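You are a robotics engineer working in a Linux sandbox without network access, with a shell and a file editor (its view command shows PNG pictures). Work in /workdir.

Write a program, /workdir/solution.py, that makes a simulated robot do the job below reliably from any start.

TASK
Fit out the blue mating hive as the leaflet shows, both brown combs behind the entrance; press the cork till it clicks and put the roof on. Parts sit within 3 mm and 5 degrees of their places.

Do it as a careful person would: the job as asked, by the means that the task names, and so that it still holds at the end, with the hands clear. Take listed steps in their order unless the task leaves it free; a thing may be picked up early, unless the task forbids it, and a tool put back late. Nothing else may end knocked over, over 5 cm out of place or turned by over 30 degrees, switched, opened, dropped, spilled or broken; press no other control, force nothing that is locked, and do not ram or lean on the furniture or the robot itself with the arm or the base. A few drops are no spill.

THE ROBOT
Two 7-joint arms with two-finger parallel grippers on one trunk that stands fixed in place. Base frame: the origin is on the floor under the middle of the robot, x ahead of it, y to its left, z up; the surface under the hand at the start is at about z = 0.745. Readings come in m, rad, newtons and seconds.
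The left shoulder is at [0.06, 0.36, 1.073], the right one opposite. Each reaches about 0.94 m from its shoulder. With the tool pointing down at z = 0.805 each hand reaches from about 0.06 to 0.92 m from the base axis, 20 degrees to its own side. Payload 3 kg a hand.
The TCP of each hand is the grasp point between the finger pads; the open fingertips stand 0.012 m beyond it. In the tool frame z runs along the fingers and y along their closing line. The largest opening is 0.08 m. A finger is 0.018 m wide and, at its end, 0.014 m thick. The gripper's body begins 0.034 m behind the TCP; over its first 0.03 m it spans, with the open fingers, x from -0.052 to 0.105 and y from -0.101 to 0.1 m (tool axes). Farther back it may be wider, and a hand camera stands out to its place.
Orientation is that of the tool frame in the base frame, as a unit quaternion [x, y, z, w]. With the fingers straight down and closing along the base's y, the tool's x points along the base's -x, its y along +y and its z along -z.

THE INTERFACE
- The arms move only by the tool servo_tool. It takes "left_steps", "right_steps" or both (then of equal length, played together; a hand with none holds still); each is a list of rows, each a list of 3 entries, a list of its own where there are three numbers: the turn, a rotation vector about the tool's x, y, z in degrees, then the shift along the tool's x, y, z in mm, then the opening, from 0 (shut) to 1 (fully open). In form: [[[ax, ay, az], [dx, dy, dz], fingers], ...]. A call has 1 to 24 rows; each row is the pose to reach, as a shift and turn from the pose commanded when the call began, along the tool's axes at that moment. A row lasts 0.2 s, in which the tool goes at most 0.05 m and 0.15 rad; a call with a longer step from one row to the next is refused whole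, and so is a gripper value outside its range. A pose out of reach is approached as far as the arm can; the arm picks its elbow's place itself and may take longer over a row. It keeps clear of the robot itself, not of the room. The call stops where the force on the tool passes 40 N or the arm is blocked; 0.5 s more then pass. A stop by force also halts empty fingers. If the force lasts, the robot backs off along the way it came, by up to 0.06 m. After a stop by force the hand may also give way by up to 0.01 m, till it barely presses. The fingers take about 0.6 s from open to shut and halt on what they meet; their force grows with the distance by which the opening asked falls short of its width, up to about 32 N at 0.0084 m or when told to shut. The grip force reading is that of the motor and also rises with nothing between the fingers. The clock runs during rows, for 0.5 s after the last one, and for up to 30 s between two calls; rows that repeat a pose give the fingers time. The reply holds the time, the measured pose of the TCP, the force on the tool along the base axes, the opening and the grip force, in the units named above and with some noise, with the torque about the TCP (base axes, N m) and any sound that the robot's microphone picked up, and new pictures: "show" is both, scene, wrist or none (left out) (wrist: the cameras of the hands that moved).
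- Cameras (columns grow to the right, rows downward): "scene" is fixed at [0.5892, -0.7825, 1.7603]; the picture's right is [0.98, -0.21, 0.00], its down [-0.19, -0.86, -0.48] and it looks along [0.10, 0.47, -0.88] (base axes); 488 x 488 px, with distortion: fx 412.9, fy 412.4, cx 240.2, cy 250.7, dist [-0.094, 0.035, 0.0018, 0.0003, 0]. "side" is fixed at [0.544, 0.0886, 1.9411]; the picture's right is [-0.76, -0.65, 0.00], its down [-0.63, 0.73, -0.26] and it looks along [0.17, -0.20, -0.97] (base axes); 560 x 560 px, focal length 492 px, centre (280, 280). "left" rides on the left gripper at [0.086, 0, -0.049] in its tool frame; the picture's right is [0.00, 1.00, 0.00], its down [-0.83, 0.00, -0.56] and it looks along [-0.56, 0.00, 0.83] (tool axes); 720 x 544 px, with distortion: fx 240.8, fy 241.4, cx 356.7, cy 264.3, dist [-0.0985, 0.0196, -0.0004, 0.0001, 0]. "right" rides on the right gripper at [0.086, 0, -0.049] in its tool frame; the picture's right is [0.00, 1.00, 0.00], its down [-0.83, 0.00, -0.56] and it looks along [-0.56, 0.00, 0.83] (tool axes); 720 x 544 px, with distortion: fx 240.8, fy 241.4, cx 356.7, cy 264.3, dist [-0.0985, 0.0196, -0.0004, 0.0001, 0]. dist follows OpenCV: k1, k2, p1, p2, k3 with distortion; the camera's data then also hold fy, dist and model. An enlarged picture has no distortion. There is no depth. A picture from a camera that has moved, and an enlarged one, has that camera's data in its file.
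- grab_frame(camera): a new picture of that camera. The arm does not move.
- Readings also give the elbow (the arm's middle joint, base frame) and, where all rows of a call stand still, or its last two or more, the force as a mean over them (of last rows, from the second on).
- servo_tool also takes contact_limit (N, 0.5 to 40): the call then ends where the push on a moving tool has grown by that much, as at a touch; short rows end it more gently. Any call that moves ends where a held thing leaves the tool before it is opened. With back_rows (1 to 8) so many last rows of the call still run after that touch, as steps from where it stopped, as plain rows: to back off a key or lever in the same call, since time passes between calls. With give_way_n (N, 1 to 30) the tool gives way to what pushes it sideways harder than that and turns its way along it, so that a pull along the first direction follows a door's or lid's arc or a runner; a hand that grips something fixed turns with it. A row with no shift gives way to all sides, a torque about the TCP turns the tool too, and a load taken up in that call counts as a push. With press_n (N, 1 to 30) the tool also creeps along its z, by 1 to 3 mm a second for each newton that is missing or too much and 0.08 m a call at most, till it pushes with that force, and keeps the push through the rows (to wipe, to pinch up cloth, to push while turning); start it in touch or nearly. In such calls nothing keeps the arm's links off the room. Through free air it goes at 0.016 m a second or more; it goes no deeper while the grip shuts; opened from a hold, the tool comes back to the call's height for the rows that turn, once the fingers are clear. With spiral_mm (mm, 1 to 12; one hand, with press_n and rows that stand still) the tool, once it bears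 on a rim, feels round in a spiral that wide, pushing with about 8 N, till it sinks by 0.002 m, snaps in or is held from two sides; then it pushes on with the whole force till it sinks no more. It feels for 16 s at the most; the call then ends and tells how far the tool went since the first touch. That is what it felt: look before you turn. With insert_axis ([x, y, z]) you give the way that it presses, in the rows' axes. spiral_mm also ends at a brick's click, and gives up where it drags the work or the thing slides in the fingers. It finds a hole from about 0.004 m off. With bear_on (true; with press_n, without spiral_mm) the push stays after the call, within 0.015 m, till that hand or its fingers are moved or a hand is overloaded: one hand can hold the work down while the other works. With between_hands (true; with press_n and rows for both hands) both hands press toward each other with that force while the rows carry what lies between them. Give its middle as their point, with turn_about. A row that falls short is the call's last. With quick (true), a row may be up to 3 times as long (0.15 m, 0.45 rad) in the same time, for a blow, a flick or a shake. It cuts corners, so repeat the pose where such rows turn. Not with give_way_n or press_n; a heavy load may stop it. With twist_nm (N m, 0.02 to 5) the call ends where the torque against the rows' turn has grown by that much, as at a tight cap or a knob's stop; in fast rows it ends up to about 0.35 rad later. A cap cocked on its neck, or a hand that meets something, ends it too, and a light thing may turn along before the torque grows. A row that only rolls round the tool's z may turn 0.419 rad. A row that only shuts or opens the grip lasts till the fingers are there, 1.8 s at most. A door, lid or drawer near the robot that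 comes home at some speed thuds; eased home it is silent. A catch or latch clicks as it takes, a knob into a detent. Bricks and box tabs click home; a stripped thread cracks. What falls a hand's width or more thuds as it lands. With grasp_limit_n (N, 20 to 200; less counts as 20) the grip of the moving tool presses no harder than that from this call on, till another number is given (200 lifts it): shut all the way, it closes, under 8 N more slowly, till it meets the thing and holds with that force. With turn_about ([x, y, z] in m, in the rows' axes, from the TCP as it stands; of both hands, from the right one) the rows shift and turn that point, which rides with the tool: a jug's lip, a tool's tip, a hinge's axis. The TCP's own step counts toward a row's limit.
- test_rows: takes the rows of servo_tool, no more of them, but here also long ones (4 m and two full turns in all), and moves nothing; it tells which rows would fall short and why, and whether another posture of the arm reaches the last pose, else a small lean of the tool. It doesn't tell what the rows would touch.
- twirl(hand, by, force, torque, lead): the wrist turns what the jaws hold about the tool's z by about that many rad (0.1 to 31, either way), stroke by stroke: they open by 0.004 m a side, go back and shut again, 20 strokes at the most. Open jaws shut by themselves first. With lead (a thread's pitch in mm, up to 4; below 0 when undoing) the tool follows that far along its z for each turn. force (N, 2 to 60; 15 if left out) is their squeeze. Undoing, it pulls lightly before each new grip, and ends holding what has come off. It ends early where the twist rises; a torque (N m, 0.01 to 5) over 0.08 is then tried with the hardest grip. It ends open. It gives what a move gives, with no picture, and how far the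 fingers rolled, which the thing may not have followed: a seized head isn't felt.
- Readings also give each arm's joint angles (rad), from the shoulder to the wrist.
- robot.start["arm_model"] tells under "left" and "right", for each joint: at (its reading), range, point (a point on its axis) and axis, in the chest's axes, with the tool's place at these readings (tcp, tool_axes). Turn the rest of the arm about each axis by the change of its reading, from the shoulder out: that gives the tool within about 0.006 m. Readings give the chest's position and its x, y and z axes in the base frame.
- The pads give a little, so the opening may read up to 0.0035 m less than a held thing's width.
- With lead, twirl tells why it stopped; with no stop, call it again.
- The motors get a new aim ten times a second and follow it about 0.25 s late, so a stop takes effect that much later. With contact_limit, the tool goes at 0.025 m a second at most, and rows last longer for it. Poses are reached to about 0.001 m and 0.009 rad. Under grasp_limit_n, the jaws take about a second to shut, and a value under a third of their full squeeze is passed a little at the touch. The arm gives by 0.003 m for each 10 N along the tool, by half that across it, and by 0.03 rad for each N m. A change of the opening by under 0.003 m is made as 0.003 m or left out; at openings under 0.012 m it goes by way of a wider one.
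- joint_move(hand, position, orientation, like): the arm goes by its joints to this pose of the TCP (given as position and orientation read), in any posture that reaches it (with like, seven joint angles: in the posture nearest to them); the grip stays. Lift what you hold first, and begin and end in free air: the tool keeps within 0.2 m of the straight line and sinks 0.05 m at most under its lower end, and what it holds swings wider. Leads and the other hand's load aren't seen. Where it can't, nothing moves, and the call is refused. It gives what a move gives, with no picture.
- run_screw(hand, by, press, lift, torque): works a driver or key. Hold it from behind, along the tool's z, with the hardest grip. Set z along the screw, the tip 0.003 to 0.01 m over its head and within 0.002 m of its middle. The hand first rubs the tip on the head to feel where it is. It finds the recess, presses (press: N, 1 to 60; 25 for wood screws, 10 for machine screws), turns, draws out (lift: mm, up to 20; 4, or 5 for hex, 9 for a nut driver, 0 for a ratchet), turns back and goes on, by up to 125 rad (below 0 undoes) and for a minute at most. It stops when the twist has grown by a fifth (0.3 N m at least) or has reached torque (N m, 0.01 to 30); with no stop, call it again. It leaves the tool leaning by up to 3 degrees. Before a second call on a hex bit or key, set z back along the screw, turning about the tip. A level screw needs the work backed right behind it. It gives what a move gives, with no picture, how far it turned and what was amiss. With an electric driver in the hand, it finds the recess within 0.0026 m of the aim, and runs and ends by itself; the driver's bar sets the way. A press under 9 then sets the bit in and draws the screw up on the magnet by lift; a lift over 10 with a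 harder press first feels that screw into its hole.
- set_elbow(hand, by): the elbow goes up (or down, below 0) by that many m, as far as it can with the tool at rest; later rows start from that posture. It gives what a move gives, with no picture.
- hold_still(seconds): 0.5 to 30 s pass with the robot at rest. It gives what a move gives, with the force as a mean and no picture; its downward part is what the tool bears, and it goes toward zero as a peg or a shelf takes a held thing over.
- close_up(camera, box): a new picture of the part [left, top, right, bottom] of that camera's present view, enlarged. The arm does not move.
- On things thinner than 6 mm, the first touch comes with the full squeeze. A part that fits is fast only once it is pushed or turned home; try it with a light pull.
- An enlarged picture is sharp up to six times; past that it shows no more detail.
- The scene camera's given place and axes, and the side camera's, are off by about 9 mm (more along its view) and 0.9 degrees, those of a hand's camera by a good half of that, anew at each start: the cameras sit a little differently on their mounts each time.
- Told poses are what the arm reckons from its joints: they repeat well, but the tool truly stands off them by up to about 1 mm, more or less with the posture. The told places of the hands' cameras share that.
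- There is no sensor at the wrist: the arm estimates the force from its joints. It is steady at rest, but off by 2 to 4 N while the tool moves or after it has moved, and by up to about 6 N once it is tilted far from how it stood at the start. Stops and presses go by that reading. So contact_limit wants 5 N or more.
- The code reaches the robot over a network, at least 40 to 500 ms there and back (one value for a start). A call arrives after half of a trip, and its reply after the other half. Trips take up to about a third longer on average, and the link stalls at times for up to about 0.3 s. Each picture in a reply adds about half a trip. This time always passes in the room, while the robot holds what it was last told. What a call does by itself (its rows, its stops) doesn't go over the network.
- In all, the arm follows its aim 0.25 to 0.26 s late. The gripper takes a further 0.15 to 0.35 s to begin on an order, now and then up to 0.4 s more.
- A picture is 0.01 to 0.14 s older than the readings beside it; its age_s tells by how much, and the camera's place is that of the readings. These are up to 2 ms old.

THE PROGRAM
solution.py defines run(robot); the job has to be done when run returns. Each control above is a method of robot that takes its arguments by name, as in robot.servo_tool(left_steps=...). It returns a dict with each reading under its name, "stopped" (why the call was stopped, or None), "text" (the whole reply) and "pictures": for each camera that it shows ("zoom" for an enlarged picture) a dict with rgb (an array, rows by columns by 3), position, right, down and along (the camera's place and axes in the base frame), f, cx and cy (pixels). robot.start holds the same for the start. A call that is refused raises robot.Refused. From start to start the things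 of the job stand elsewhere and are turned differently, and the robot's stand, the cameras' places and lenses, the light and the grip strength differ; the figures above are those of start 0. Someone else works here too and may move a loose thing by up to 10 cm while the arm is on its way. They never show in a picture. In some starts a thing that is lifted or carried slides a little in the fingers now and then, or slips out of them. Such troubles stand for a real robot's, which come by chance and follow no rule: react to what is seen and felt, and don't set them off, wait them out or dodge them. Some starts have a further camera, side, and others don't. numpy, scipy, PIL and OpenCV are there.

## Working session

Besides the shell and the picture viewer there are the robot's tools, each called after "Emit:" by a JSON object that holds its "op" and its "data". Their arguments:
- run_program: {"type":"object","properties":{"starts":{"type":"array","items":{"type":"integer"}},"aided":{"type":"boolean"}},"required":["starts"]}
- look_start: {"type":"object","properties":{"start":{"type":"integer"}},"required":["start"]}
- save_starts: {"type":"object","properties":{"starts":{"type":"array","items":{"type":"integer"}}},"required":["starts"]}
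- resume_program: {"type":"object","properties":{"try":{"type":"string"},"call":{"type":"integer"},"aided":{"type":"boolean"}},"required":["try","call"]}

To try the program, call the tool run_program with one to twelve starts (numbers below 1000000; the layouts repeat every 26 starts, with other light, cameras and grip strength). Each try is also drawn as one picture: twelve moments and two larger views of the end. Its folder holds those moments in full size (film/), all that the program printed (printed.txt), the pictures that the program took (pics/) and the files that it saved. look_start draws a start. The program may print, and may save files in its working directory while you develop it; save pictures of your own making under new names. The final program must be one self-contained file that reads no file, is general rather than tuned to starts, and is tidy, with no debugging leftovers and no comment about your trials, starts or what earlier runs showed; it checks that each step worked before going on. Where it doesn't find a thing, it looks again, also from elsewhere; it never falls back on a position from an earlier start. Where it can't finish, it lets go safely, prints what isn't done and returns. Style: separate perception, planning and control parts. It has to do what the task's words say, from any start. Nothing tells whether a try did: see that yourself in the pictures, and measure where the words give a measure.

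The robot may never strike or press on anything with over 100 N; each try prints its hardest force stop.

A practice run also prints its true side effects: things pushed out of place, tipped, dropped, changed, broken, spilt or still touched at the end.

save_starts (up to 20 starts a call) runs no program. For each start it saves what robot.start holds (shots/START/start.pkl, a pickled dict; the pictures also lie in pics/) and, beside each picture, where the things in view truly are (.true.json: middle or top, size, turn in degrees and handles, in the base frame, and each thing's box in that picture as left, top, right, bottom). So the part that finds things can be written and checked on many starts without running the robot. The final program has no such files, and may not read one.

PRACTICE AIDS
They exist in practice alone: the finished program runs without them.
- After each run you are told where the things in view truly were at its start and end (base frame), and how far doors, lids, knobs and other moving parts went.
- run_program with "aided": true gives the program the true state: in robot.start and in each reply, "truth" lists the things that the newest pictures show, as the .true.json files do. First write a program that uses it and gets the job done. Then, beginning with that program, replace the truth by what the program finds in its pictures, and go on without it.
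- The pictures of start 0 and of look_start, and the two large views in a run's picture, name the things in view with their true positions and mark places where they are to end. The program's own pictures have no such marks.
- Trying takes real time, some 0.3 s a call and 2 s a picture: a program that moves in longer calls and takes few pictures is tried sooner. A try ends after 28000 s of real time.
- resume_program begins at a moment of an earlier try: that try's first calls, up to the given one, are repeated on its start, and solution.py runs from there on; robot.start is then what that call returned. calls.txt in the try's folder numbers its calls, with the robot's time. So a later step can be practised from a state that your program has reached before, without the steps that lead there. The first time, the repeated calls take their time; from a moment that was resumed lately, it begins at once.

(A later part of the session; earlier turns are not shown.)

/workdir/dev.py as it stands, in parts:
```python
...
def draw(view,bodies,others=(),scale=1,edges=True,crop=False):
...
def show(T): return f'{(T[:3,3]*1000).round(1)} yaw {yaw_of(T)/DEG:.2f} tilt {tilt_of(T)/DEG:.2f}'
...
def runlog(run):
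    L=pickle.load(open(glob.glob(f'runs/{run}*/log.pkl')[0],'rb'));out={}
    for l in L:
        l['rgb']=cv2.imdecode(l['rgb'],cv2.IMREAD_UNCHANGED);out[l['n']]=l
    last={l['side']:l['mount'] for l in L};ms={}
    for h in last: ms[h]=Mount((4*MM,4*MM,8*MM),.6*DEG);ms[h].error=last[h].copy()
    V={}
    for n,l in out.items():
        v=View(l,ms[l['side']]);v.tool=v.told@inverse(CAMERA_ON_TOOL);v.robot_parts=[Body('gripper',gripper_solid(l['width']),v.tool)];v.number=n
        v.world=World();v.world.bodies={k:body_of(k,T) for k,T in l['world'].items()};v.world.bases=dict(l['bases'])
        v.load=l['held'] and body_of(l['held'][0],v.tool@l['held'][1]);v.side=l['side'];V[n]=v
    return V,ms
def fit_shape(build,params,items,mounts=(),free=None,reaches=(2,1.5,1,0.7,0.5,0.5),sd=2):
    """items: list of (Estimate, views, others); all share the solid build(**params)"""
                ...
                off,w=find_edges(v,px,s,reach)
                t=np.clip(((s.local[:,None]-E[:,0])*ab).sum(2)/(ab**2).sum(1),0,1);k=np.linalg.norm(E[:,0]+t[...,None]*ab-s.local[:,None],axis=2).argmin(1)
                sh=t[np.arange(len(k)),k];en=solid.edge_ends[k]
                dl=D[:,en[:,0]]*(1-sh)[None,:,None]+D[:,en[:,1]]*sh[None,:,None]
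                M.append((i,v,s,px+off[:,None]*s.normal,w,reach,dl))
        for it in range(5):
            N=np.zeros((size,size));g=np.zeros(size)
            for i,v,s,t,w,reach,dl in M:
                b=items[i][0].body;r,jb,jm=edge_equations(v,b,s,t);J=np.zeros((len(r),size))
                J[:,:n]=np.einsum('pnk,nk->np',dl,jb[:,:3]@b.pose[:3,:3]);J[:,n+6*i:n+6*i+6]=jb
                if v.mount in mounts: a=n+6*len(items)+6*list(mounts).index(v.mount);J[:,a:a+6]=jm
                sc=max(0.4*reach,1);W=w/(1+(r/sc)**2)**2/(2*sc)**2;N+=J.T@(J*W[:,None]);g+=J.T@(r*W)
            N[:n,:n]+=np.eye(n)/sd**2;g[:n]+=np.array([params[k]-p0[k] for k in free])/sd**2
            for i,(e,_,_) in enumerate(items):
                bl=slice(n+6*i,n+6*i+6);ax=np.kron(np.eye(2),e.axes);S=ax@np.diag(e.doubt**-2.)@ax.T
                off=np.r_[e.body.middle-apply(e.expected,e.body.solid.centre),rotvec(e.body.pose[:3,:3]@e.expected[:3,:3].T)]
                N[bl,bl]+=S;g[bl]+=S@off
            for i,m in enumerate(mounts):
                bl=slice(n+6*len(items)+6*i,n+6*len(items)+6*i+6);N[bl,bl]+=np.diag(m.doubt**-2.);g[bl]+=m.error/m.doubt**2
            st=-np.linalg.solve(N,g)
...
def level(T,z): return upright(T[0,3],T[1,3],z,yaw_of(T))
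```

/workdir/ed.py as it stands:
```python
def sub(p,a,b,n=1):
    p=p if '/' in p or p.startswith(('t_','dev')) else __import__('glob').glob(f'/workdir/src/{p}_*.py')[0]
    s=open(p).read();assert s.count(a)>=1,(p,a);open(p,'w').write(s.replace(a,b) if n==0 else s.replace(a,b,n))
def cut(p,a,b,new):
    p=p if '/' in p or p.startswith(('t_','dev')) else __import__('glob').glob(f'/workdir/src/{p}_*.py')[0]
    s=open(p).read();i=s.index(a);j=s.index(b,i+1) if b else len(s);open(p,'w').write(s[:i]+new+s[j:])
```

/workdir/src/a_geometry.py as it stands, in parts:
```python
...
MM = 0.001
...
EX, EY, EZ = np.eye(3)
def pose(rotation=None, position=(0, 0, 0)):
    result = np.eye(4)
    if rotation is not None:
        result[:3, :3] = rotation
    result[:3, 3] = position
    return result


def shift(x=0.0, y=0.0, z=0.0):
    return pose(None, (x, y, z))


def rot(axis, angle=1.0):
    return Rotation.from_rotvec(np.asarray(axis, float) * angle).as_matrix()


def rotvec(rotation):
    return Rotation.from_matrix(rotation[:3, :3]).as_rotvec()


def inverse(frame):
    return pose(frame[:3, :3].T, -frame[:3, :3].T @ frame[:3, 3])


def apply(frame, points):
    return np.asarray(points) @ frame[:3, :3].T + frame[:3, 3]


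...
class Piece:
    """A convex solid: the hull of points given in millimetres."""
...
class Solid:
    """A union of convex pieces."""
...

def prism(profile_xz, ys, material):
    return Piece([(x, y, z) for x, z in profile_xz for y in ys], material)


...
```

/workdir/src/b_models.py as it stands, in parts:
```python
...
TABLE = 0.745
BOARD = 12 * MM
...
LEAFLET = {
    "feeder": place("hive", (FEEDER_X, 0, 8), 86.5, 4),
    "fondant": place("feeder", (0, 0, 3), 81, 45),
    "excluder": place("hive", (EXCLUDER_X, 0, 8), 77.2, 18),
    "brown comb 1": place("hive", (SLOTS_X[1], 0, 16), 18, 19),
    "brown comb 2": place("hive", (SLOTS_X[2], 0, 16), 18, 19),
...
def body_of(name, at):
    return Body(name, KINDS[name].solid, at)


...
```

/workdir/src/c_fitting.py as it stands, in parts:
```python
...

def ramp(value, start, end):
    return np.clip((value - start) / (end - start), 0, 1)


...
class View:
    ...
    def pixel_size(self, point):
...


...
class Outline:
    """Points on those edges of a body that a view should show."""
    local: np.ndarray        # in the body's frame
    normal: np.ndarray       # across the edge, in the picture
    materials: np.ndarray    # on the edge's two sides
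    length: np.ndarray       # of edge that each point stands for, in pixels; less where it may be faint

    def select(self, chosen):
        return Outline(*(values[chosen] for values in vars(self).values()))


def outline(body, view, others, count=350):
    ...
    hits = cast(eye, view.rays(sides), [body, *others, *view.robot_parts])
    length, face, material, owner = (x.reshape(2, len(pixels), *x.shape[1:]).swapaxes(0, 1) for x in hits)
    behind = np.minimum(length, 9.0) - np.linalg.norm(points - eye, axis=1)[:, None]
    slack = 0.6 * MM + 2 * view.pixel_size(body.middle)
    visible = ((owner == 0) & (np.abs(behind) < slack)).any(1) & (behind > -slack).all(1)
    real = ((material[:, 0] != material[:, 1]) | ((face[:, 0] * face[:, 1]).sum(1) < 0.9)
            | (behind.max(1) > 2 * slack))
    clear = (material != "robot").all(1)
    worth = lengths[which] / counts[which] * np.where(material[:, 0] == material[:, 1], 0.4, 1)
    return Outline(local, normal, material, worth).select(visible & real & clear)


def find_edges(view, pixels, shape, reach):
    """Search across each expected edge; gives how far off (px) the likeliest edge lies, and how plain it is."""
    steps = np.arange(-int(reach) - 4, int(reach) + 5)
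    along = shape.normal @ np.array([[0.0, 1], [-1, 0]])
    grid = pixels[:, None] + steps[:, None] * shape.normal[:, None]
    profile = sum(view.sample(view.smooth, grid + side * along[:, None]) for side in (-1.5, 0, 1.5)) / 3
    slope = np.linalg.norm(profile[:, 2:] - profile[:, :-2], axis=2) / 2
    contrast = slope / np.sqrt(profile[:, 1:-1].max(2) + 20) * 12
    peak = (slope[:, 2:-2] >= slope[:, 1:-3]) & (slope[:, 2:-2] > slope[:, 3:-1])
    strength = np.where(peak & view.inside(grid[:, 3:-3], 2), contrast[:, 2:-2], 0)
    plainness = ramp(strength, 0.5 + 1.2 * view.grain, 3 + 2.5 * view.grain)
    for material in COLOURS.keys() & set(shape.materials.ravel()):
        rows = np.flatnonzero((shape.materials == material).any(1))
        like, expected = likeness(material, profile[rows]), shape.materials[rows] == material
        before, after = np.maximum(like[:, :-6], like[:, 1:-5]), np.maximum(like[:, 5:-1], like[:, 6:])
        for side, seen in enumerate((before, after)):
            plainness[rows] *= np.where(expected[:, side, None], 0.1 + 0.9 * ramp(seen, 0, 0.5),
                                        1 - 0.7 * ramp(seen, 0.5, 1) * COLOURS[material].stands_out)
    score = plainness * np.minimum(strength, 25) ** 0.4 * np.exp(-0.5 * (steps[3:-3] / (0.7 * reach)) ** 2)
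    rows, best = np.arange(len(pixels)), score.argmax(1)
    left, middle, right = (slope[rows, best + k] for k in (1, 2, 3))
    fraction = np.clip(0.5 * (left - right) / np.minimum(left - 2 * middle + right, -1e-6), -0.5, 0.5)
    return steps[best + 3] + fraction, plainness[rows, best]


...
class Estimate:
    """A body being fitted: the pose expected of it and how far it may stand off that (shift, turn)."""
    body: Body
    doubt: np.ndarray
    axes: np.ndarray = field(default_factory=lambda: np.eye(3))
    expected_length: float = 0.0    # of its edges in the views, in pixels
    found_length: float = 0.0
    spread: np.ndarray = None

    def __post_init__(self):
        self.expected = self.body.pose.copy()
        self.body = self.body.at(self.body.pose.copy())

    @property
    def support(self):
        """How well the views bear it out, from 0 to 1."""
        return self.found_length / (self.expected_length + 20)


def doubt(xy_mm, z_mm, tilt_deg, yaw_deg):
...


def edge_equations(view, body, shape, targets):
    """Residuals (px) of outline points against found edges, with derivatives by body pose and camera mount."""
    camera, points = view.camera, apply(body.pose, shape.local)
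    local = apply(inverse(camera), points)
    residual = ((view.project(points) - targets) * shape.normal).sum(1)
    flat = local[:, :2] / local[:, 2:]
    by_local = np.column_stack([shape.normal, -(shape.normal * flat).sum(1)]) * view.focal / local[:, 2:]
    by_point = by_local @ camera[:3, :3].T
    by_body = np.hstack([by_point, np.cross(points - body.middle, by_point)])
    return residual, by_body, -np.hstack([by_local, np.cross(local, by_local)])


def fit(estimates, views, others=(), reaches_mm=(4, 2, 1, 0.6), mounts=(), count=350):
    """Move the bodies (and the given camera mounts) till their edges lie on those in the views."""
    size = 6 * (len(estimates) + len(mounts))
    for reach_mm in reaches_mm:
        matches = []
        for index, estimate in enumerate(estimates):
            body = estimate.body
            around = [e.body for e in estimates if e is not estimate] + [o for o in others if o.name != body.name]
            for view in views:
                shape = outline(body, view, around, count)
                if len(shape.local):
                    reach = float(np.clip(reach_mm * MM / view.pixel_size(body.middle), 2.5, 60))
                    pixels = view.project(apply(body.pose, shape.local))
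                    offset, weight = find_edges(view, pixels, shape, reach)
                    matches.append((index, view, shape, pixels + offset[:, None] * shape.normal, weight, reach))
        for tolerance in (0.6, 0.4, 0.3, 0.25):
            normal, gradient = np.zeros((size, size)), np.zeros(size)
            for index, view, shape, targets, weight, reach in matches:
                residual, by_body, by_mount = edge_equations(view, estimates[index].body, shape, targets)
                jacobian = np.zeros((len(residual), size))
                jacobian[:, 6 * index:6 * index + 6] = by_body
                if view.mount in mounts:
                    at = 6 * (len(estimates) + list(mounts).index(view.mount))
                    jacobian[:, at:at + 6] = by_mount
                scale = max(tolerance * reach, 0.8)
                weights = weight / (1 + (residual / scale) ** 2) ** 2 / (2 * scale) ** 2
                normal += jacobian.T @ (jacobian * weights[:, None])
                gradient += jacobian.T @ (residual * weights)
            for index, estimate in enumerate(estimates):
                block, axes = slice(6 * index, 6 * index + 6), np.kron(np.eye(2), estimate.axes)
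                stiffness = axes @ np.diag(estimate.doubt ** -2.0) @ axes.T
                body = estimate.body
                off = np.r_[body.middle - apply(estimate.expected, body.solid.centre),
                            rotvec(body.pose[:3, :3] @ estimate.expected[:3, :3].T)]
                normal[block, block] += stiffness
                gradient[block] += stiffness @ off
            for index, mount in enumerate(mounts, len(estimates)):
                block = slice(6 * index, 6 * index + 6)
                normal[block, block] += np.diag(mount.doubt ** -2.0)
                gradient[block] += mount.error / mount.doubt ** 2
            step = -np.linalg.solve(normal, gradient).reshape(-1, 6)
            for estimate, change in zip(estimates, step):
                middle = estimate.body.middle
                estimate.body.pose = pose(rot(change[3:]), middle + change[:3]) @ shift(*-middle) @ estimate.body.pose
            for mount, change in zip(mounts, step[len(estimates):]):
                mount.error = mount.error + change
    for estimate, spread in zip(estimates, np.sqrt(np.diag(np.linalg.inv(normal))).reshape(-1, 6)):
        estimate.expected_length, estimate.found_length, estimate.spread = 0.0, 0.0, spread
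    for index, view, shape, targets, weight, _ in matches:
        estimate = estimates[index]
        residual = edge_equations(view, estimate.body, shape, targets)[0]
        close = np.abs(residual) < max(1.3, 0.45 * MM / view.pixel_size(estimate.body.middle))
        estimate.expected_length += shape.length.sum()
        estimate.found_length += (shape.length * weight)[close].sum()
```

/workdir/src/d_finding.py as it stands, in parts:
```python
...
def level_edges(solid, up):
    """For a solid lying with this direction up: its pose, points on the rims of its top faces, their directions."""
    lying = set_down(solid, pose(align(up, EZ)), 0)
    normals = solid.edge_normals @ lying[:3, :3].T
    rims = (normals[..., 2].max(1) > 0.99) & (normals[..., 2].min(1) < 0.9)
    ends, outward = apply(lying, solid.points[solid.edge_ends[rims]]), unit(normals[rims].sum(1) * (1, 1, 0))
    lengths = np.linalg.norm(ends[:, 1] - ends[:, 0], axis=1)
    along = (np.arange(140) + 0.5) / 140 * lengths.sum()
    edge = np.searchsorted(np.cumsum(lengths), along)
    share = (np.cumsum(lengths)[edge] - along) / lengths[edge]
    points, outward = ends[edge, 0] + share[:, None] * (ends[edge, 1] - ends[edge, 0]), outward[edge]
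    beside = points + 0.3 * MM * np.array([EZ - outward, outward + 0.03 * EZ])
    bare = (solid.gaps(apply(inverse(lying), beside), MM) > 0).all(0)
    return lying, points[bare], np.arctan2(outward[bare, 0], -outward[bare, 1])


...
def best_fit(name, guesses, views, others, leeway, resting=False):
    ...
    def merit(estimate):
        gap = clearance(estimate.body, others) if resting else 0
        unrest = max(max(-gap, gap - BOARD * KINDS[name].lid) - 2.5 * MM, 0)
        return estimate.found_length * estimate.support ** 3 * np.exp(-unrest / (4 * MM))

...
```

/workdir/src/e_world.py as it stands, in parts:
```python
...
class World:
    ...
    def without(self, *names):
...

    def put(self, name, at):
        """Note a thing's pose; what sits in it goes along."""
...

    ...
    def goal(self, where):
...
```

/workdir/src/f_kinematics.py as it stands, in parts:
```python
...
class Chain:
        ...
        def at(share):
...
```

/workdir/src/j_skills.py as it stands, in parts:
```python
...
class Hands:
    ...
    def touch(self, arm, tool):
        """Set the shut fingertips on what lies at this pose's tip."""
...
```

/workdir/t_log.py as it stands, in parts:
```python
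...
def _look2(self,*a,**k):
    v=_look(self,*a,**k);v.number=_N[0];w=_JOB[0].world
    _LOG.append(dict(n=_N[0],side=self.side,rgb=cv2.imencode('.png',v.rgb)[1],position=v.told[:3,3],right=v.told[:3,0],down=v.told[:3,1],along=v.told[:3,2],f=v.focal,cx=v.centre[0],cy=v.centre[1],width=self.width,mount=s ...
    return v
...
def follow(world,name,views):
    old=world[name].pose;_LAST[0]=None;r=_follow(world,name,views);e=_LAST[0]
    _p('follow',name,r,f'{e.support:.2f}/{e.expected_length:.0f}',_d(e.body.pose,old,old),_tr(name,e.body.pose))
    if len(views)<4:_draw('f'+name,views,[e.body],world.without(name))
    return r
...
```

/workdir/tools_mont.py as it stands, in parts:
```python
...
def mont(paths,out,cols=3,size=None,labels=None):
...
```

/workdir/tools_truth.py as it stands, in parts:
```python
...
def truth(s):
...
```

```bash
cd /workdir && cat > pr.sh <<'EOF'
#!/bin/bash
# pr.sh RUN [from] [count]
sed -E 's/stopped in row ([0-9]+) \((left|right) hand\): the force on the tool changed by as much as was asked; the commanded pose now lies on the row.s line, as far along as the tool got/touch@\1/g' runs/$1*/printed.txt | tail -n +${2:-1} | head -${3:-400} | cut -c1-${4:-190}
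EOF
chmod +x pr.sh; ./pr.sh 011 1 88
```

```text
[12 33s] locate hive 0.40  [ 706. -154.  795.] yaw -91  true[ 7.6  0.8 -0.1] tilt 0/0
[18 56s] calibrate -> right True [ 2.  -2.7 -4.9] [ 0.64 -0.48 -0.4 ] true[-1.3  0.  -0.1] tilt 0/0
[25 80s] calibrate -> left True [-1.4  4.7 -9.8] [-0.05 -0.03  0.08] true[-0.7 -0.5 -0.1] tilt 0/0
[25 86s] locate frame board 0.50  [ 768. -447.  790.] yaw -89  true[-1.3 -0.9  0. ] tilt 0/0
[25 91s] locate feeder 0.59  [ 700. -548.  799.] yaw 92  true[-1.2  0.   0. ] tilt 0/0
[25 98s] locate fondant 0.48  [ 698. -468.  790.] yaw 92  true[-0.  -0.4 -0.3] tilt 2/0
[25 100s] locate gate 0.56 frame board [ 649. -367.  783.] yaw -88  true[-0.3 -0.2  0.7] tilt 3/4
[25 100s] locate cell holder 0.80 frame board [ 721. -392.  785.] yaw -89  true[-0.5 -0.4  0.9] tilt 0/0
[25 100s] locate cork 0.67 frame board [ 720. -337.  794.] yaw -89  true[ 0.4  0.  -0.4] tilt 1/0
[25 102s] locate excluder 0.55 frame board [ 828. -330.  798.] yaw -89  true[-2.5 -1.9 -0.5] tilt 1/0
[25 107s] locate yellow frame 1 0.51 frame board [ 835. -511.  805.] yaw -88  true[-2.  -1.   0.6] tilt 0/0
[25 112s] locate yellow frame 2 0.50 frame board [ 833. -468.  805.] yaw -88  true[-1.5 -1.   0.7] tilt 0/0
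[25 116s] locate yellow frame 3 0.50 frame board [ 832. -426.  805.] yaw -88  true[-1.1 -1.6  0.9] tilt 2/0
[25 117s] locate brown comb 1 0.76 frame board [ 837. -554.  804.] yaw -88  true[-1.1 -1.2 -0.1] tilt 1/0
[25 122s] locate brown comb 2 0.60 frame board [ 829. -382.  805.] yaw -88  true[-2.6 -1.4  0.8] tilt 1/0
[25 125s] locate roof 0.80  [925. 225. 789.] yaw 100  true[-0.3 -1.3  0.9] tilt 1/0
[25 129s] locate inner cover 0.80  [709. 181. 766.] yaw 79  true[-0.  -0.7 -0.6] tilt 7/7
[25 133s] locate roof board 0.65  [848. 237. 751.] yaw 103  true[-0.7 -1.2 -0.1] tilt 0/0
[25 133s] step =========== feeder
[25 134s] from_table -> r c=0.0 w=3 tcp=[24, 0, 78] lean=0 hd=2 to hive lean=0 hd=-2
[28 172s] follow feeder True 0.61/1418 [-0.2 -0.6  0.2] [-0.2  0.  -0. ]  true[-0.7 -0.1  0.2] tilt 0/0
[30 180s] grip -> width 3.1 F [ 0.7 -0.1  0.3]
[34 202s] load feeder 0.55/1306 [-0.4 -0.1  0. ] [ 0.  -0.4  0.1]  true[-0.9 -0.6 -0.1] tilt 1/0
[34 202s] follow hive True 0.80/3266 [-0.3 -0.8  0.3] [-0.1 -0.   0.1]  true[-1.4 -0.2  0.2] tilt 0/0
[37 225s] insert -> True above seat [0.4 0.1 0.2] [-0.   0.2 -0.2] F [ 1.3 -1.1 -0.2]
[40 233s] follow hive True 0.85/5764 [ 0.2  0.2 -0.3] [ 0.  -0.1 -0.1]  true[-1.2 -0.3 -0.1] tilt 0/0
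[40 234s] SEAT feeder 0.39/1244 off 0.5mm 0.5deg [ 0.3  0.5 -0. ] [ 0.  -0.  -0.5]  true[-0.4 -0.3 -0.2] tilt 0/0
[44 244s] follow hive True 0.76/14524 [-0.1  0.  -0.1] [-0.   0.1  0.1]  true[-1.2 -0.3 -0.2] tilt 0/0
[44 245s] SEAT feeder 0.42/3944 off 0.6mm 0.6deg [0.4 0.4 0.1] [-0.1  0.  -0.6]  true[-0.3 -0.1 -0.3] tilt 0/0
[44 245s] step =========== fondant
[44 245s] from_table -> r c=6.3 w=36 tcp=[0, 0, 63] lean=2 hd=2 to feeder lean=0 hd=-2
[46 252s] follow fondant True 0.72/1293 [ 0.5  0.6 -1.1] [ 0.9 -0.8  0.1]  true[-0.1 -0.4 -1.4] tilt 1/0
[48 262s] grip -> width 33.9 F [-0.3 -0.2  0.9]
[52 284s] load fondant 0.35/1194 [ 0.5 -0.2 -0.7] [-0.   0.3 -0.2]  true[ 0.5 -0.6 -0.7] tilt 1/1
[52 284s] follow feeder False 0.36/265 [-0.2  1.4  0.7] [ 0.6  0.1 -0.3]  true[-1.2 -0.2  0.4] tilt 1/0
fondant: the feeder is not where it was
[57 308s] locate hive 0.78  [ 696. -155.  795.] yaw -92  true[-1.5 -0.1 -0.1] tilt 0/0
[57 308s] from_hand -> r c=6.3 w=36 tcp=[0, 0, 62] lean=1 hd=63 to feeder lean=1 hd=-2
[60 325s] load fondant 0.31/1185 [ 0.1  0.  -0.1] [ 0.1  0.2 -0.2]  true[ 0.1 -0.8 -0.7] tilt 1/1
[60 325s] follow feeder True 0.43/291 [-0.4  0.6 -0.1] [0.8 0.5 0.4]  true[-0.8 -0.1 -0.4] tilt 1/0
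[62 338s] insert -> True above seat [-0.4  0.4 39. ] [-0.3  0.1 -0. ] F [ 1.8 -0.1 -1.5]
[65 345s] follow feeder False 0.36/1540 [-0.2 -3.   0.9] [-1.2 -0.5  0.1]  true[1.3 0.3 0.5] tilt 0/0
[65 346s] SEAT fondant 0.18/938 off 2.5mm 0.4deg [-1.9  1.6 -0.1] [0.  0.  0.4]  true[-0.5  2.  -1.2] tilt 1/0
[69 357s] follow feeder True 0.38/4797 [-0.6 -0.6 -0.3] [-0.9 -0.2  0.2]  true[-0.9  0.1 -0.6] tilt 0/0
[69 358s] SEAT fondant 0.25/2800 off 4.7mm 3.9deg [-6.  -0.1 -2.7] [-0.   3.8  0.7]  true[ 1.1 -0.7 -4.2] tilt 4/0
[73 373s] locate fondant 0.00    
[79 405s] locate fondant 0.00    
[79 411s] locate fondant 0.00    
[91 454s] follow hive True 0.69/11088 [ 0.2 -0.   0.7] [ 0.1 -0.1 -0. ]  true[-1.6 -0.2  0.6] tilt 0/0
[91 460s] follow frame board True 0.57/5695 [-0.4  0.4  0.8] [ 0.4 -0.1  0.1]  true[-1.2 -0.4  0.8] tilt 0/0
[91 460s] follow roof True 0.80/3459 [0.4 0.3 0.6] [0.3 0.  0.1]  true[-0.5 -1.   1.6] tilt 1/0
[91 460s] follow inner cover True 0.80/2433 [ 0.5 -0.1  0.4] [-0.4 -0.2 -0. ]  true[ 0.1 -0.2 -0.2] tilt 7/7
[91 460s] follow roof board True 0.84/789 [ 0.7 -0.1 -1.8] [-0.2  0.1 -0. ]  true[-0.7 -0.6 -1.9] tilt 0/0
[91 467s] locate fondant 0.47  [ 704. -245.  790.] yaw 89  true[-0.7 -0.5 -0.3] tilt 3/0
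[95 494s] locate fondant 0.00    
[101 526s] locate fondant 0.00    
[101 533s] locate fondant 0.00    
[113 577s] follow hive True 0.77/7237 [-0.2  0.7  0.3] [0.1 0.1 0.2]  true[-1.  -0.2  0.8] tilt 0/0
[113 583s] follow frame board True 0.58/5164 [-1.6  1.   0.2] [0.4 0.3 0.5]  true[-0.6  0.9  1. ] tilt 1/0
[113 583s] follow roof True 0.89/2777 [ 0.4 -0.9 -1.5] [ 0.2  0.2 -0.3]  true[ 0.4 -0.3  0.1] tilt 1/0
[113 583s] follow inner cover True 0.81/1678 [ 0.2  0.3 -0.5] [ 0.9  0.3 -0.3]  true[ 0.1  0.1 -0.7] tilt 6/7
[113 583s] follow roof board True 0.81/756 [ 0.3 -0.   0. ] [ 0.1 -0.1 -0.1]  true[-0.7 -0.3 -1.9] tilt 0/0
[113 589s] locate fondant 0.50  [ 703. -244.  792.] yaw 89  true[-2.3 -0.1  2. ] tilt 2/0
[117 614s] locate fondant 0.00    
[123 642s] locate fondant 0.00    
[123 649s] locate fondant 0.00    
[135 702s] follow hive True 0.64/6332 [-0.4 -0.9  0.5] [-0.1  0.   0. ]  true[-1.8  0.2  1.3] tilt 0/0
[135 702s] follow frame board True 0.67/4803 [ 0.4 -0.2  0.7] [-0.   0.2 -0.2]  true[-0.8  0.3  1.8] tilt 1/0
[135 702s] follow roof True 0.82/3984 [-0.9  0.2  0.8] [-0.2 -0.4  0.2]  true[ 0.2 -1.4  0.9] tilt 1/0
[135 702s] follow inner cover True 0.73/2192 [-1.  -0.5 -0.3] [-0.5  0.7 -0. ]  true[ 0.3 -0.9 -1. ] tilt 6/7
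[135 702s] follow roof board True 0.68/864 [-0.6  0.4  0.2] [0.  0.1 0.2]  true[-1.  -0.9 -1.7] tilt 0/0
[135 707s] locate fondant 0.51  [ 705. -245.  790.] yaw 89  true[ 0.1 -0.9  0.4] tilt 1/0
[139 724s] locate fondant 0.00    
[145 751s] locate fondant 0.00    
[145 758s] locate fondant 0.00    
fondant: the fondant was not found
[145 758s] step =========== excluder
[145 759s] from_table -> r c=3.9 w=4 tcp=[0, -1, 81] lean=16 hd=2 to hive lean=15 hd=-2
[147 778s] follow excluder True 0.68/541 [-0.6 -2.6 -0.4] [-1.8  0.6 -0.1]  true[-4.3 -0.1  2.5] tilt 1/0
[149 785s] grip -> width 3.3 F [1.7 0.6 0.3]
[153 805s] load excluder 0.34/517 [-0.2  0.1  0.3] [ 0.2  0.6 -0. ]  true[-3.1  0.6  2.1] tilt 1/1
[153 805s] follow hive True 0.86/5228 [-0.   0.9 -0.8] [ 0.1  0.1 -0.1]  true[-1.1  0.1  0.5] tilt 0/0
[155 814s] load excluder 0.43/570 [-0.4  0.2  0.1] [-0.3 -0.1  0. ]  true[-3.4  0.1  2.3] tilt 1/2
[155 814s] follow hive True 0.86/5341 [ 0.  -0.3 -0.1] [ 0. -0. -0.]  true[-1.4  0.1  0.3] tilt 0/0
[157 824s]    reply touch@9 touch@9 F [ 1.7  0.4 -0.7] z 907.1
[158 827s] insert -> False above seat [-0.5  1.2 83.7] [0.2 0.4 0.1] F [ 0.1 -0.3 -2. ]
[160 832s] load excluder 0.38/582 [ 9.7  0.1 -2.9] [-0.1  8.9  0.1]  true[-6.6  0.5  1.4] tilt 9/2
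[160 832s] follow hive True 0.86/5355 [-0.1  0.1 -0. ] [-0.  0. -0.]  true[-1.2  0.1  0.3] tilt 0/0
```

```bash
cd /workdir/runs/011_start12; python3 ../../tools_mont.py ../../v/m.png 3 640 o052_hfondant.jpg o052_ffeeder.jpg o065_sfondant.jpg o069_sfondant.jpg o069_ffeeder.jpg o147_fexcluder.jpg o153_hexcluder.jpg o155_hexcluder.jpg o160_hexcluder.jpg
```

```text
(no output)
```

View /workdir/v/m.png

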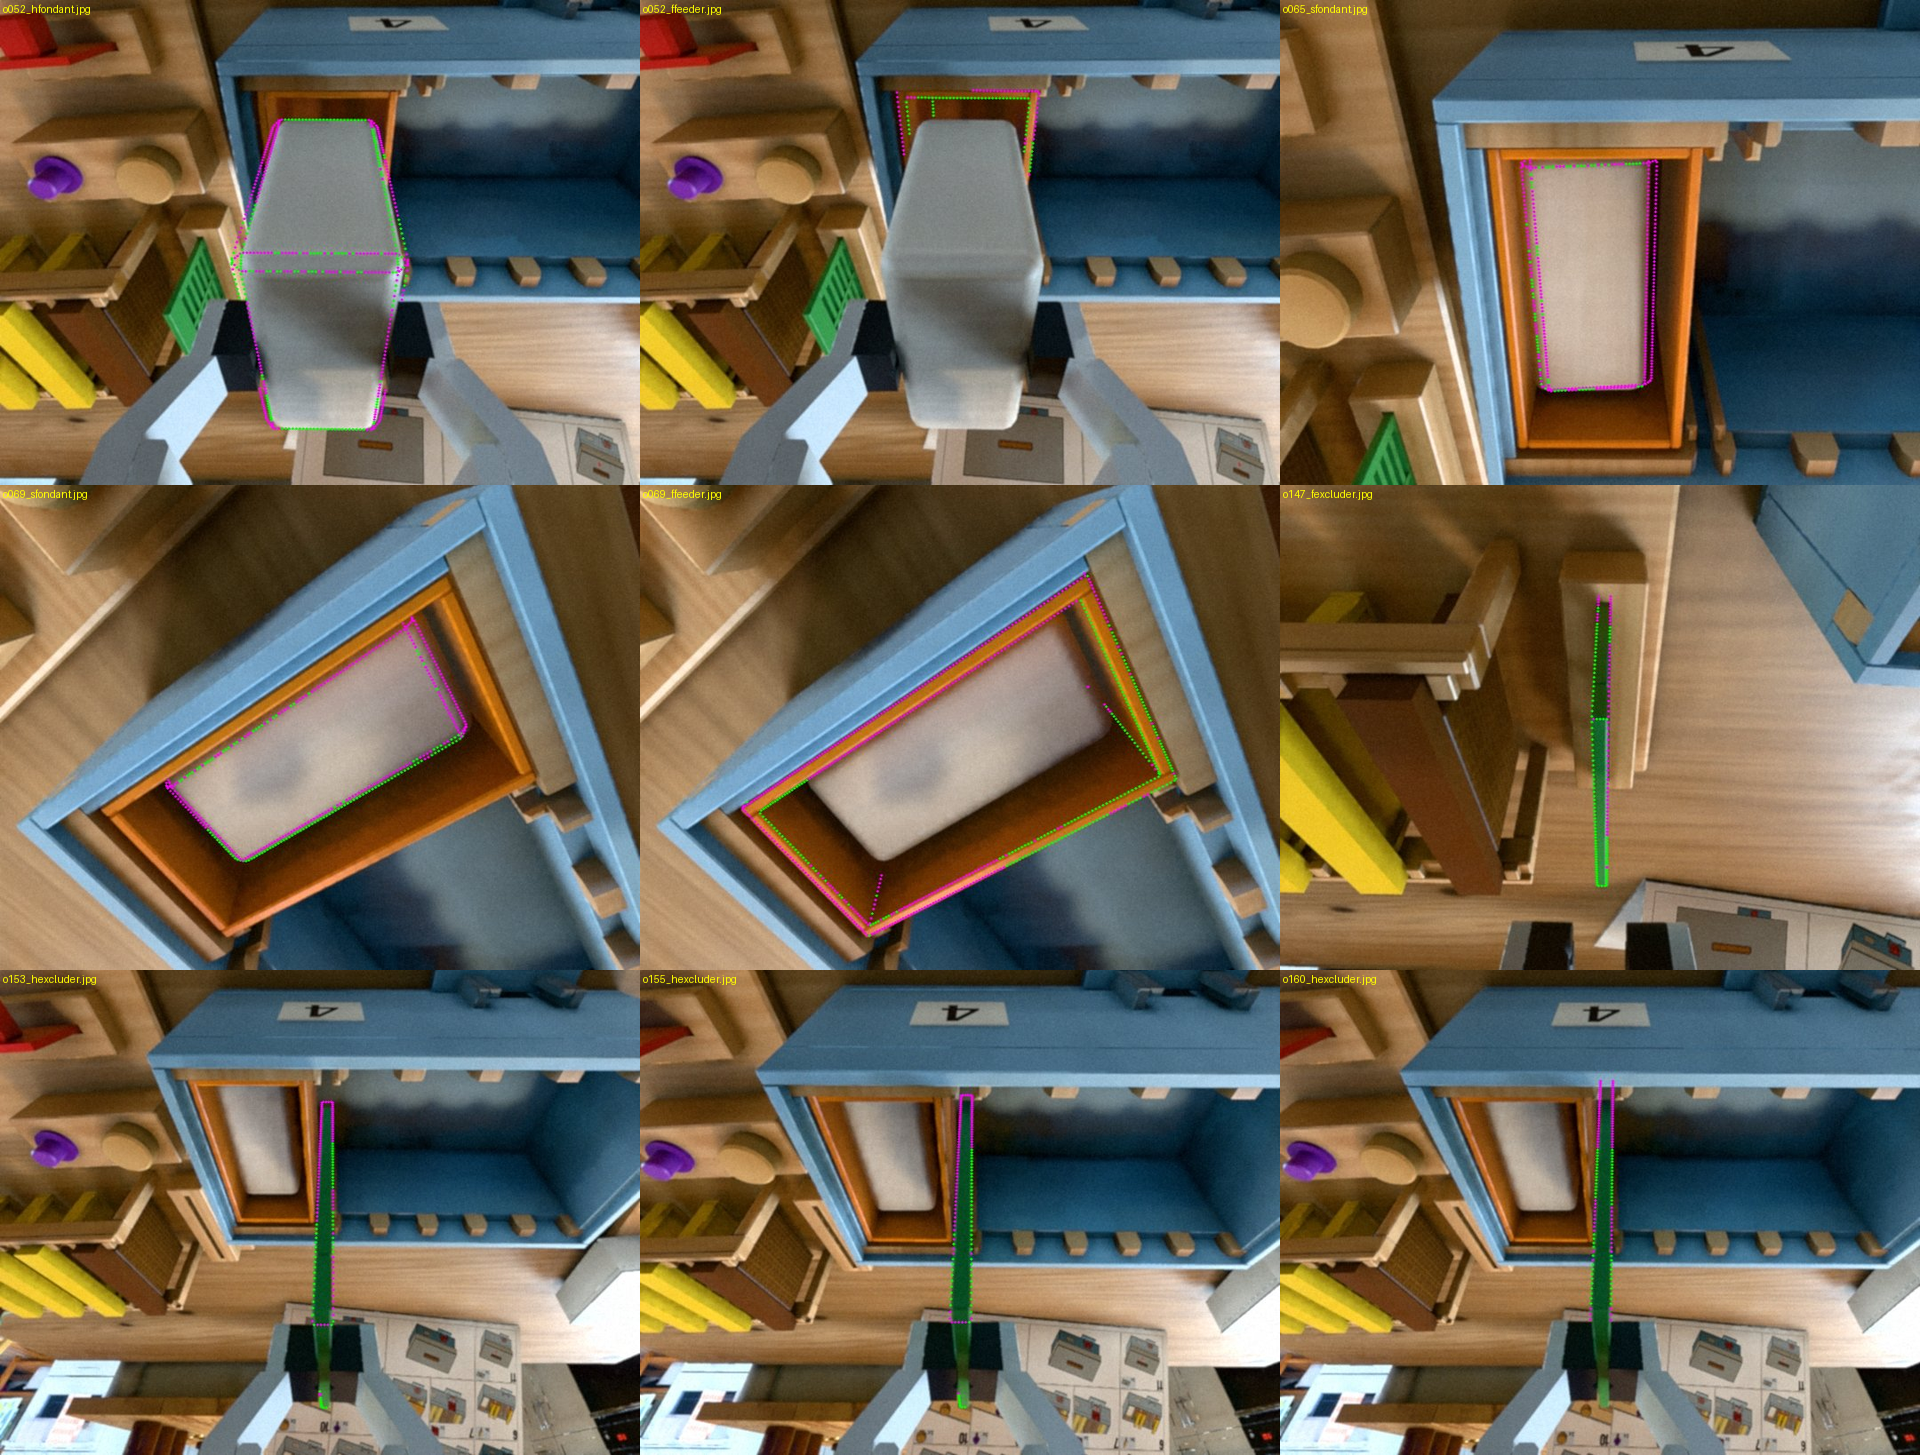

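```bash
cd /workdir && ls runs/011_start12/pics | head -5; python3 -c "
from tools_truth import *
for t in truth(12): print(t['name'],t['size'] if 'size' in t else t)
"; python3 - <<'EOF'
from dev import *
V,ms=runlog('011')
def crop(v,box,k): 
    x0,y0,x1,y1=box;return cv2.resize(v.rgb[y0:y1,x0:x1],None,fx=k,fy=k,interpolation=cv2.INTER_CUBIC)
g=lambda im:(255*(im/255.)**.6).astype(np.uint8)
mont([g(crop(V[155],(300,110,420,200),5)),g(crop(V[155],(300,370,420,510),3.3)),g(crop(V[153],(300,120,420,210),5)),crop(V[65],(250,150,450,300),3),crop(V[65],(250,390,450,540),3),crop(V[69],(100,300,300,450),3)],'v/m.png',3)
EOF
```

```text
000_left.json
000_left.png
000_right.json
000_right.png
000_scene.json
mating hive body [0.238, 0.145, 0.1]
yellow foundation frame [0.018, 0.107, 0.078]
brown comb frame [0.018, 0.107, 0.078]
brown comb frame [0.018, 0.107, 0.078]
yellow foundation frame [0.018, 0.107, 0.078]
yellow foundation frame [0.018, 0.107, 0.078]
queen excluder [0.004, 0.094, 0.084]
hive feeder [0.05, 0.093, 0.084]
bee fondant [0.036, 0.078, 0.066]
entrance gate [0.04, 0.021, 0.052]
inner cover [0.226, 0.107, 0.02]
queen cell holder [0.024, 0.023, 0.047]
hive roof [0.256, 0.138, 0.063]
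feed hole cork [0.03, 0.029, 0.026]
```

View /workdir/v/m.png

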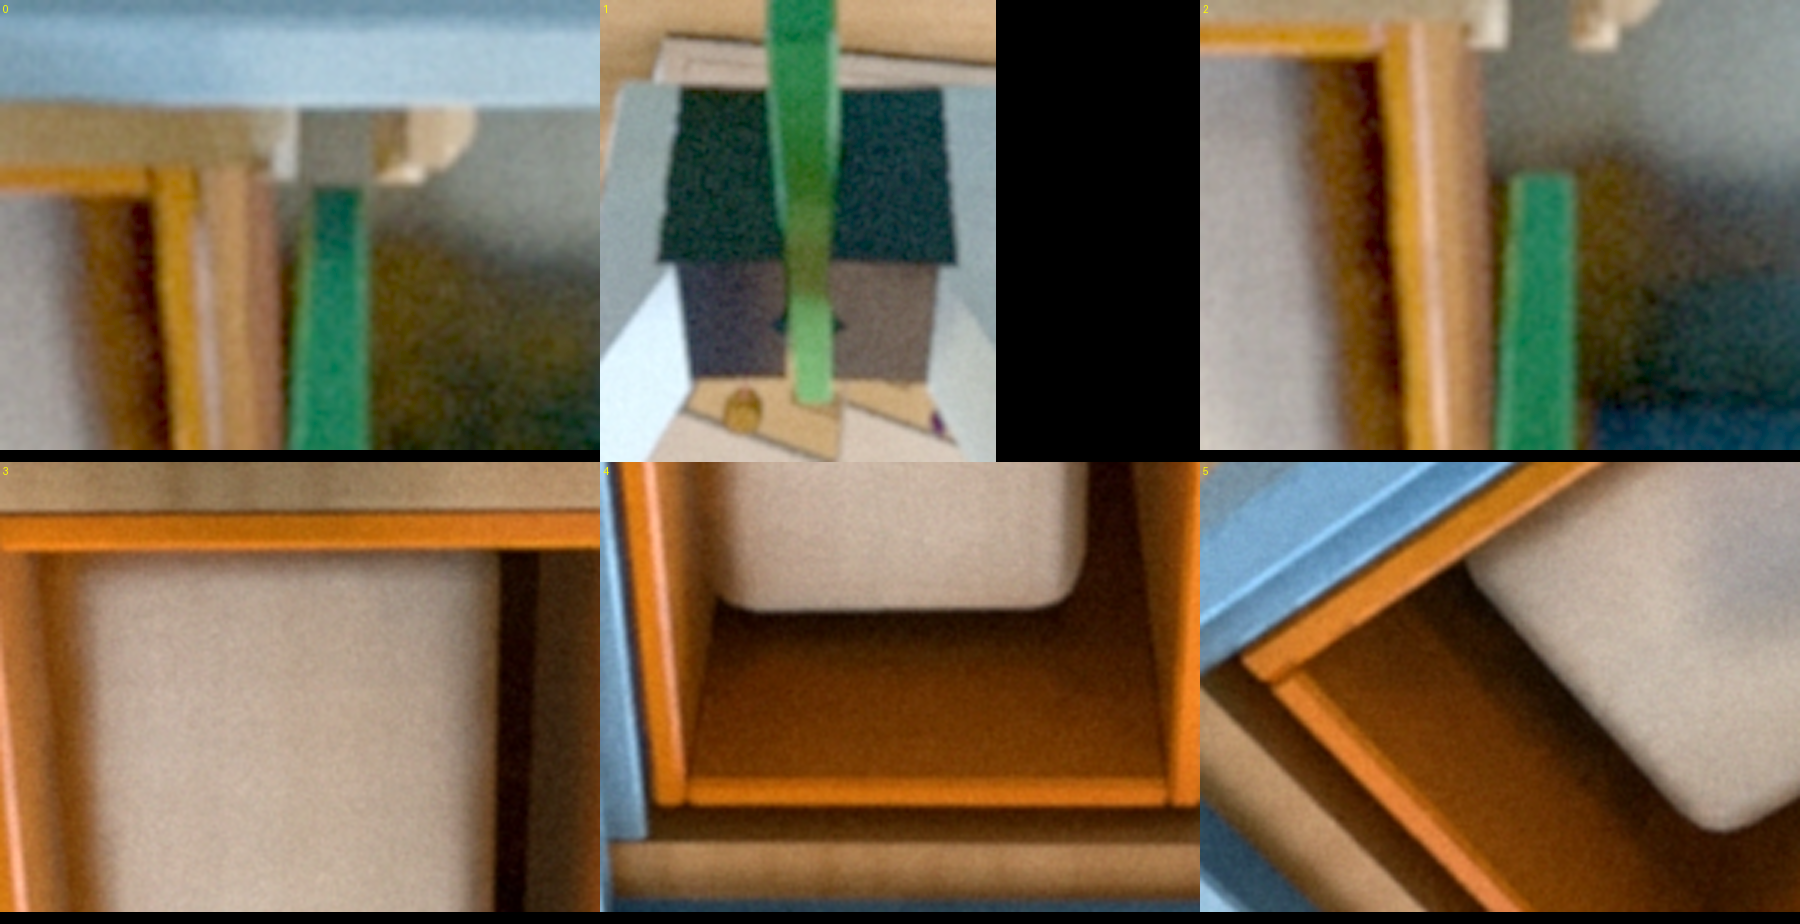

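```bash
cd /workdir && python3 - <<'EOF'
from ed import *
cut('c','    worth = lengths','def find_edges','''    shown = visible & real & clear
    worth = lengths[which] / counts[which]
    worth /= 1 + np.bincount(which, worth * shown)[which] / LONG_EDGE
    return Outline(local, normal, material, worth * np.where(material[:, 0] == material[:, 1], 0.4, 1)).select(shown)


''')
sub('c','''    length: np.ndarray       # of edge that each point stands for, in pixels; less where it may be faint''','''    worth: np.ndarray        # pixels of edge that each point stands for; fewer on long edges and faint ones''')
sub('c','''

def ramp(''','''
LONG_EDGE = 40      # pixels past which more of the same straight edge tells little more


def ramp(''')
sub('c','''    expected_length: float = 0.0    # of its edges in the views, in pixels
    found_length: float = 0.0
''','''    pivot: np.ndarray = None        # the body's point that the shift refers to; its middle if none is given
    expected_worth: float = 0.0     # of its edges in the views
    found_worth: float = 0.0
''')
sub('c','''        self.body = self.body.at(self.body.pose.copy())
''','''        self.body = self.body.at(self.body.pose.copy())
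        self.pivot = self.body.solid.centre if self.pivot is None else self.pivot

    @property
    def centre(self):
        return apply(self.body.pose, self.pivot)
''')
sub('c','return self.found_length / (self.expected_length + 20)','return self.found_worth / (self.expected_worth + 10)')
sub('c','def edge_equations(view, body, shape, targets):','def edge_equations(view, estimate, shape, targets):')
sub('c','camera, points = view.camera, apply(body.pose, shape.local)','camera, points = view.camera, apply(estimate.body.pose, shape.local)')
sub('c','np.cross(points - body.middle, by_point)','np.cross(points - estimate.centre, by_point)')
sub('c','edge_equations(view, estimates[index].body, shape, targets)','edge_equations(view, estimates[index], shape, targets)')
sub('c','edge_equations(view, estimate.body, shape, targets)','edge_equations(view, estimate, shape, targets)')
sub('c','weights = weight / (1 + (residual / scale) ** 2) ** 2 / (2 * scale) ** 2','weights = weight * shape.worth / (1 + (residual / scale) ** 2) ** 2 / (2.5 * scale) ** 2')
sub('c','''                body = estimate.body
                off = np.r_[body.middle - apply(estimate.expected, body.solid.centre),
                            rotvec(body.pose[:3, :3] @ estimate.expected[:3, :3].T)]''','''                off = np.r_[estimate.centre - apply(estimate.expected, estimate.pivot),
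                            rotvec(estimate.body.pose[:3, :3] @ estimate.expected[:3, :3].T)]''')
sub('c','''                middle = estimate.body.middle
                estimate.body.pose = pose(rot(change[3:]), middle + change[:3]) @ shift(*-middle) @ estimate.body.pose''','''                centre = estimate.centre
                estimate.body.pose = pose(rot(change[3:]), centre + change[:3]) @ shift(*-centre) @ estimate.body.pose''')
sub('c','estimate.expected_length, estimate.found_length, estimate.spread','estimate.expected_worth, estimate.found_worth, estimate.spread')
sub('c','''        close = np.abs(residual) < max(1.3, 0.45 * MM / view.pixel_size(estimate.body.middle))
        estimate.expected_length += shape.length.sum()
        estimate.found_length += (shape.length * weight)[close].sum()''','''        close = np.abs(residual) < max(1.3, 0.55 * MM / view.pixel_size(estimate.body.middle))
        estimate.expected_worth += shape.worth.sum()
        estimate.found_worth += (shape.worth * weight)[close].sum()''')
for f in('d','e','t_log.py'):
    try: sub(f,'found_length','found_worth',0)
    except AssertionError: pass
sub('t_log.py','expected_length','expected_worth',0)
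sub('t_log.py','bases=dict(w.bases)))','bases=dict(w.bases),truth=dict(_TRUTH)))')
sub('dev.py',"v.side=l['side'];","v.side=l['side'];v.truth=l.get('truth');")
sub('dev.py','edge_equations(v,b,s,t)','edge_equations(v,items[i][0],s,t)')
sub('dev.py','W=w/(1+(r/sc)**2)**2/(2*sc)**2','W=w*s.worth/(1+(r/sc)**2)**2/(2*sc)**2')
sub('a','''def prism(''','''def rounded(xs, ys, zs, radius, material):
    """A box with all its edges rounded."""
    steps = np.arange(5) * np.pi / 8
    octant = np.array([EZ] + [(np.sin(a) * np.cos(b), np.sin(a) * np.sin(b), np.cos(a)) for a in steps[1:] for b in steps])
    middle, half = np.mean([xs, ys, zs], axis=1), np.ptp([xs, ys, zs], axis=1) / 2
    return Piece(np.vstack([middle + signs * (half - radius + radius * octant)
                            for signs in itertools.product((-1, 1), repeat=3)]), material)


def prism(''')
sub('d','(normals[..., 2].min(1) < 0.9)','(normals[..., 2].min(1) < 0.99)')
sub('d','(normals[..., 2].max(1) > 0.99)','(normals[..., 2].max(1) > 0.999)')
EOF
cat > s1.py <<'EOF'
from dev import *
V,ms=runlog('011')
print(sorted(V))
def b(hx,hy,h,r): return Solid([rounded((-hx,hx),(-hy,hy),(0,h),r,'white')])
w=V[46].world;e1=Estimate(body_of('fondant',level(w['fondant'].pose,TABLE+BOARD)),doubt(3,.2,.1,3))
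w2=V[65].world;w2.put('feeder',w2.goal(LEAFLET['feeder']));e2=Estimate(body_of('fondant',w2.goal(LEAFLET['fondant'])),doubt(3,2,.1,3))
e3=Estimate(V[60].load,doubt(2,2,2,2))
items=[(e1,[V[k] for k in(46,28,10,12)],w.without('fondant')),(e2,[V[k] for k in(65,67,69,71,73)],w2.without('fondant')),(e3,[V[60]],w2.without('fondant'))]
fit_shape(b,dict(hx=17.5,hy=39,h=66,r=4),items)
print(show(inverse(w2['hive'].pose)@e2.body.pose),show(e1.body.pose),show(inverse(V[60].tool)@e3.body.pose))
mont([draw(V[46],[e1.body],w.without('fondant')),draw(V[65],[e2.body],w2.without('fondant')),draw(V[69],[e2.body],w2.without('fondant')),draw(V[60],[e3.body])],'v/m.png',2)
EOF
python3 s1.py
```

```text
[3, 5, 8, 10, 12, 14, 16, 18, 21, 23, 25, 28, 34, 40, 42, 44, 46, 52, 55, 57, 60, 65, 67, 69, 71, 73, 75, 77, 79, 82, 84, 87, 89, 91, 93, 95, 97, 99, 101, 104, 106, 109, 111, 113, 115, 117, 119, 121, 123, 126, 128, 131, 133, 135, 137, 139, 141, 143, 145, 147, 153, 155, 160, 165, 170, 175, 180, 187, 189, 194, 196]
hx=17.61(0.08), hy=39.04(0.15), h=66.49(0.32), r=4.90(0.27)
[87.6 -1.3  9.6] yaw 0.53 tilt 0.02 [ 697.2 -468.6  757. ] yaw 92.53 tilt 0.00 [ 1.2 -0.2 61.9] yaw 98.62 tilt 178.68
```

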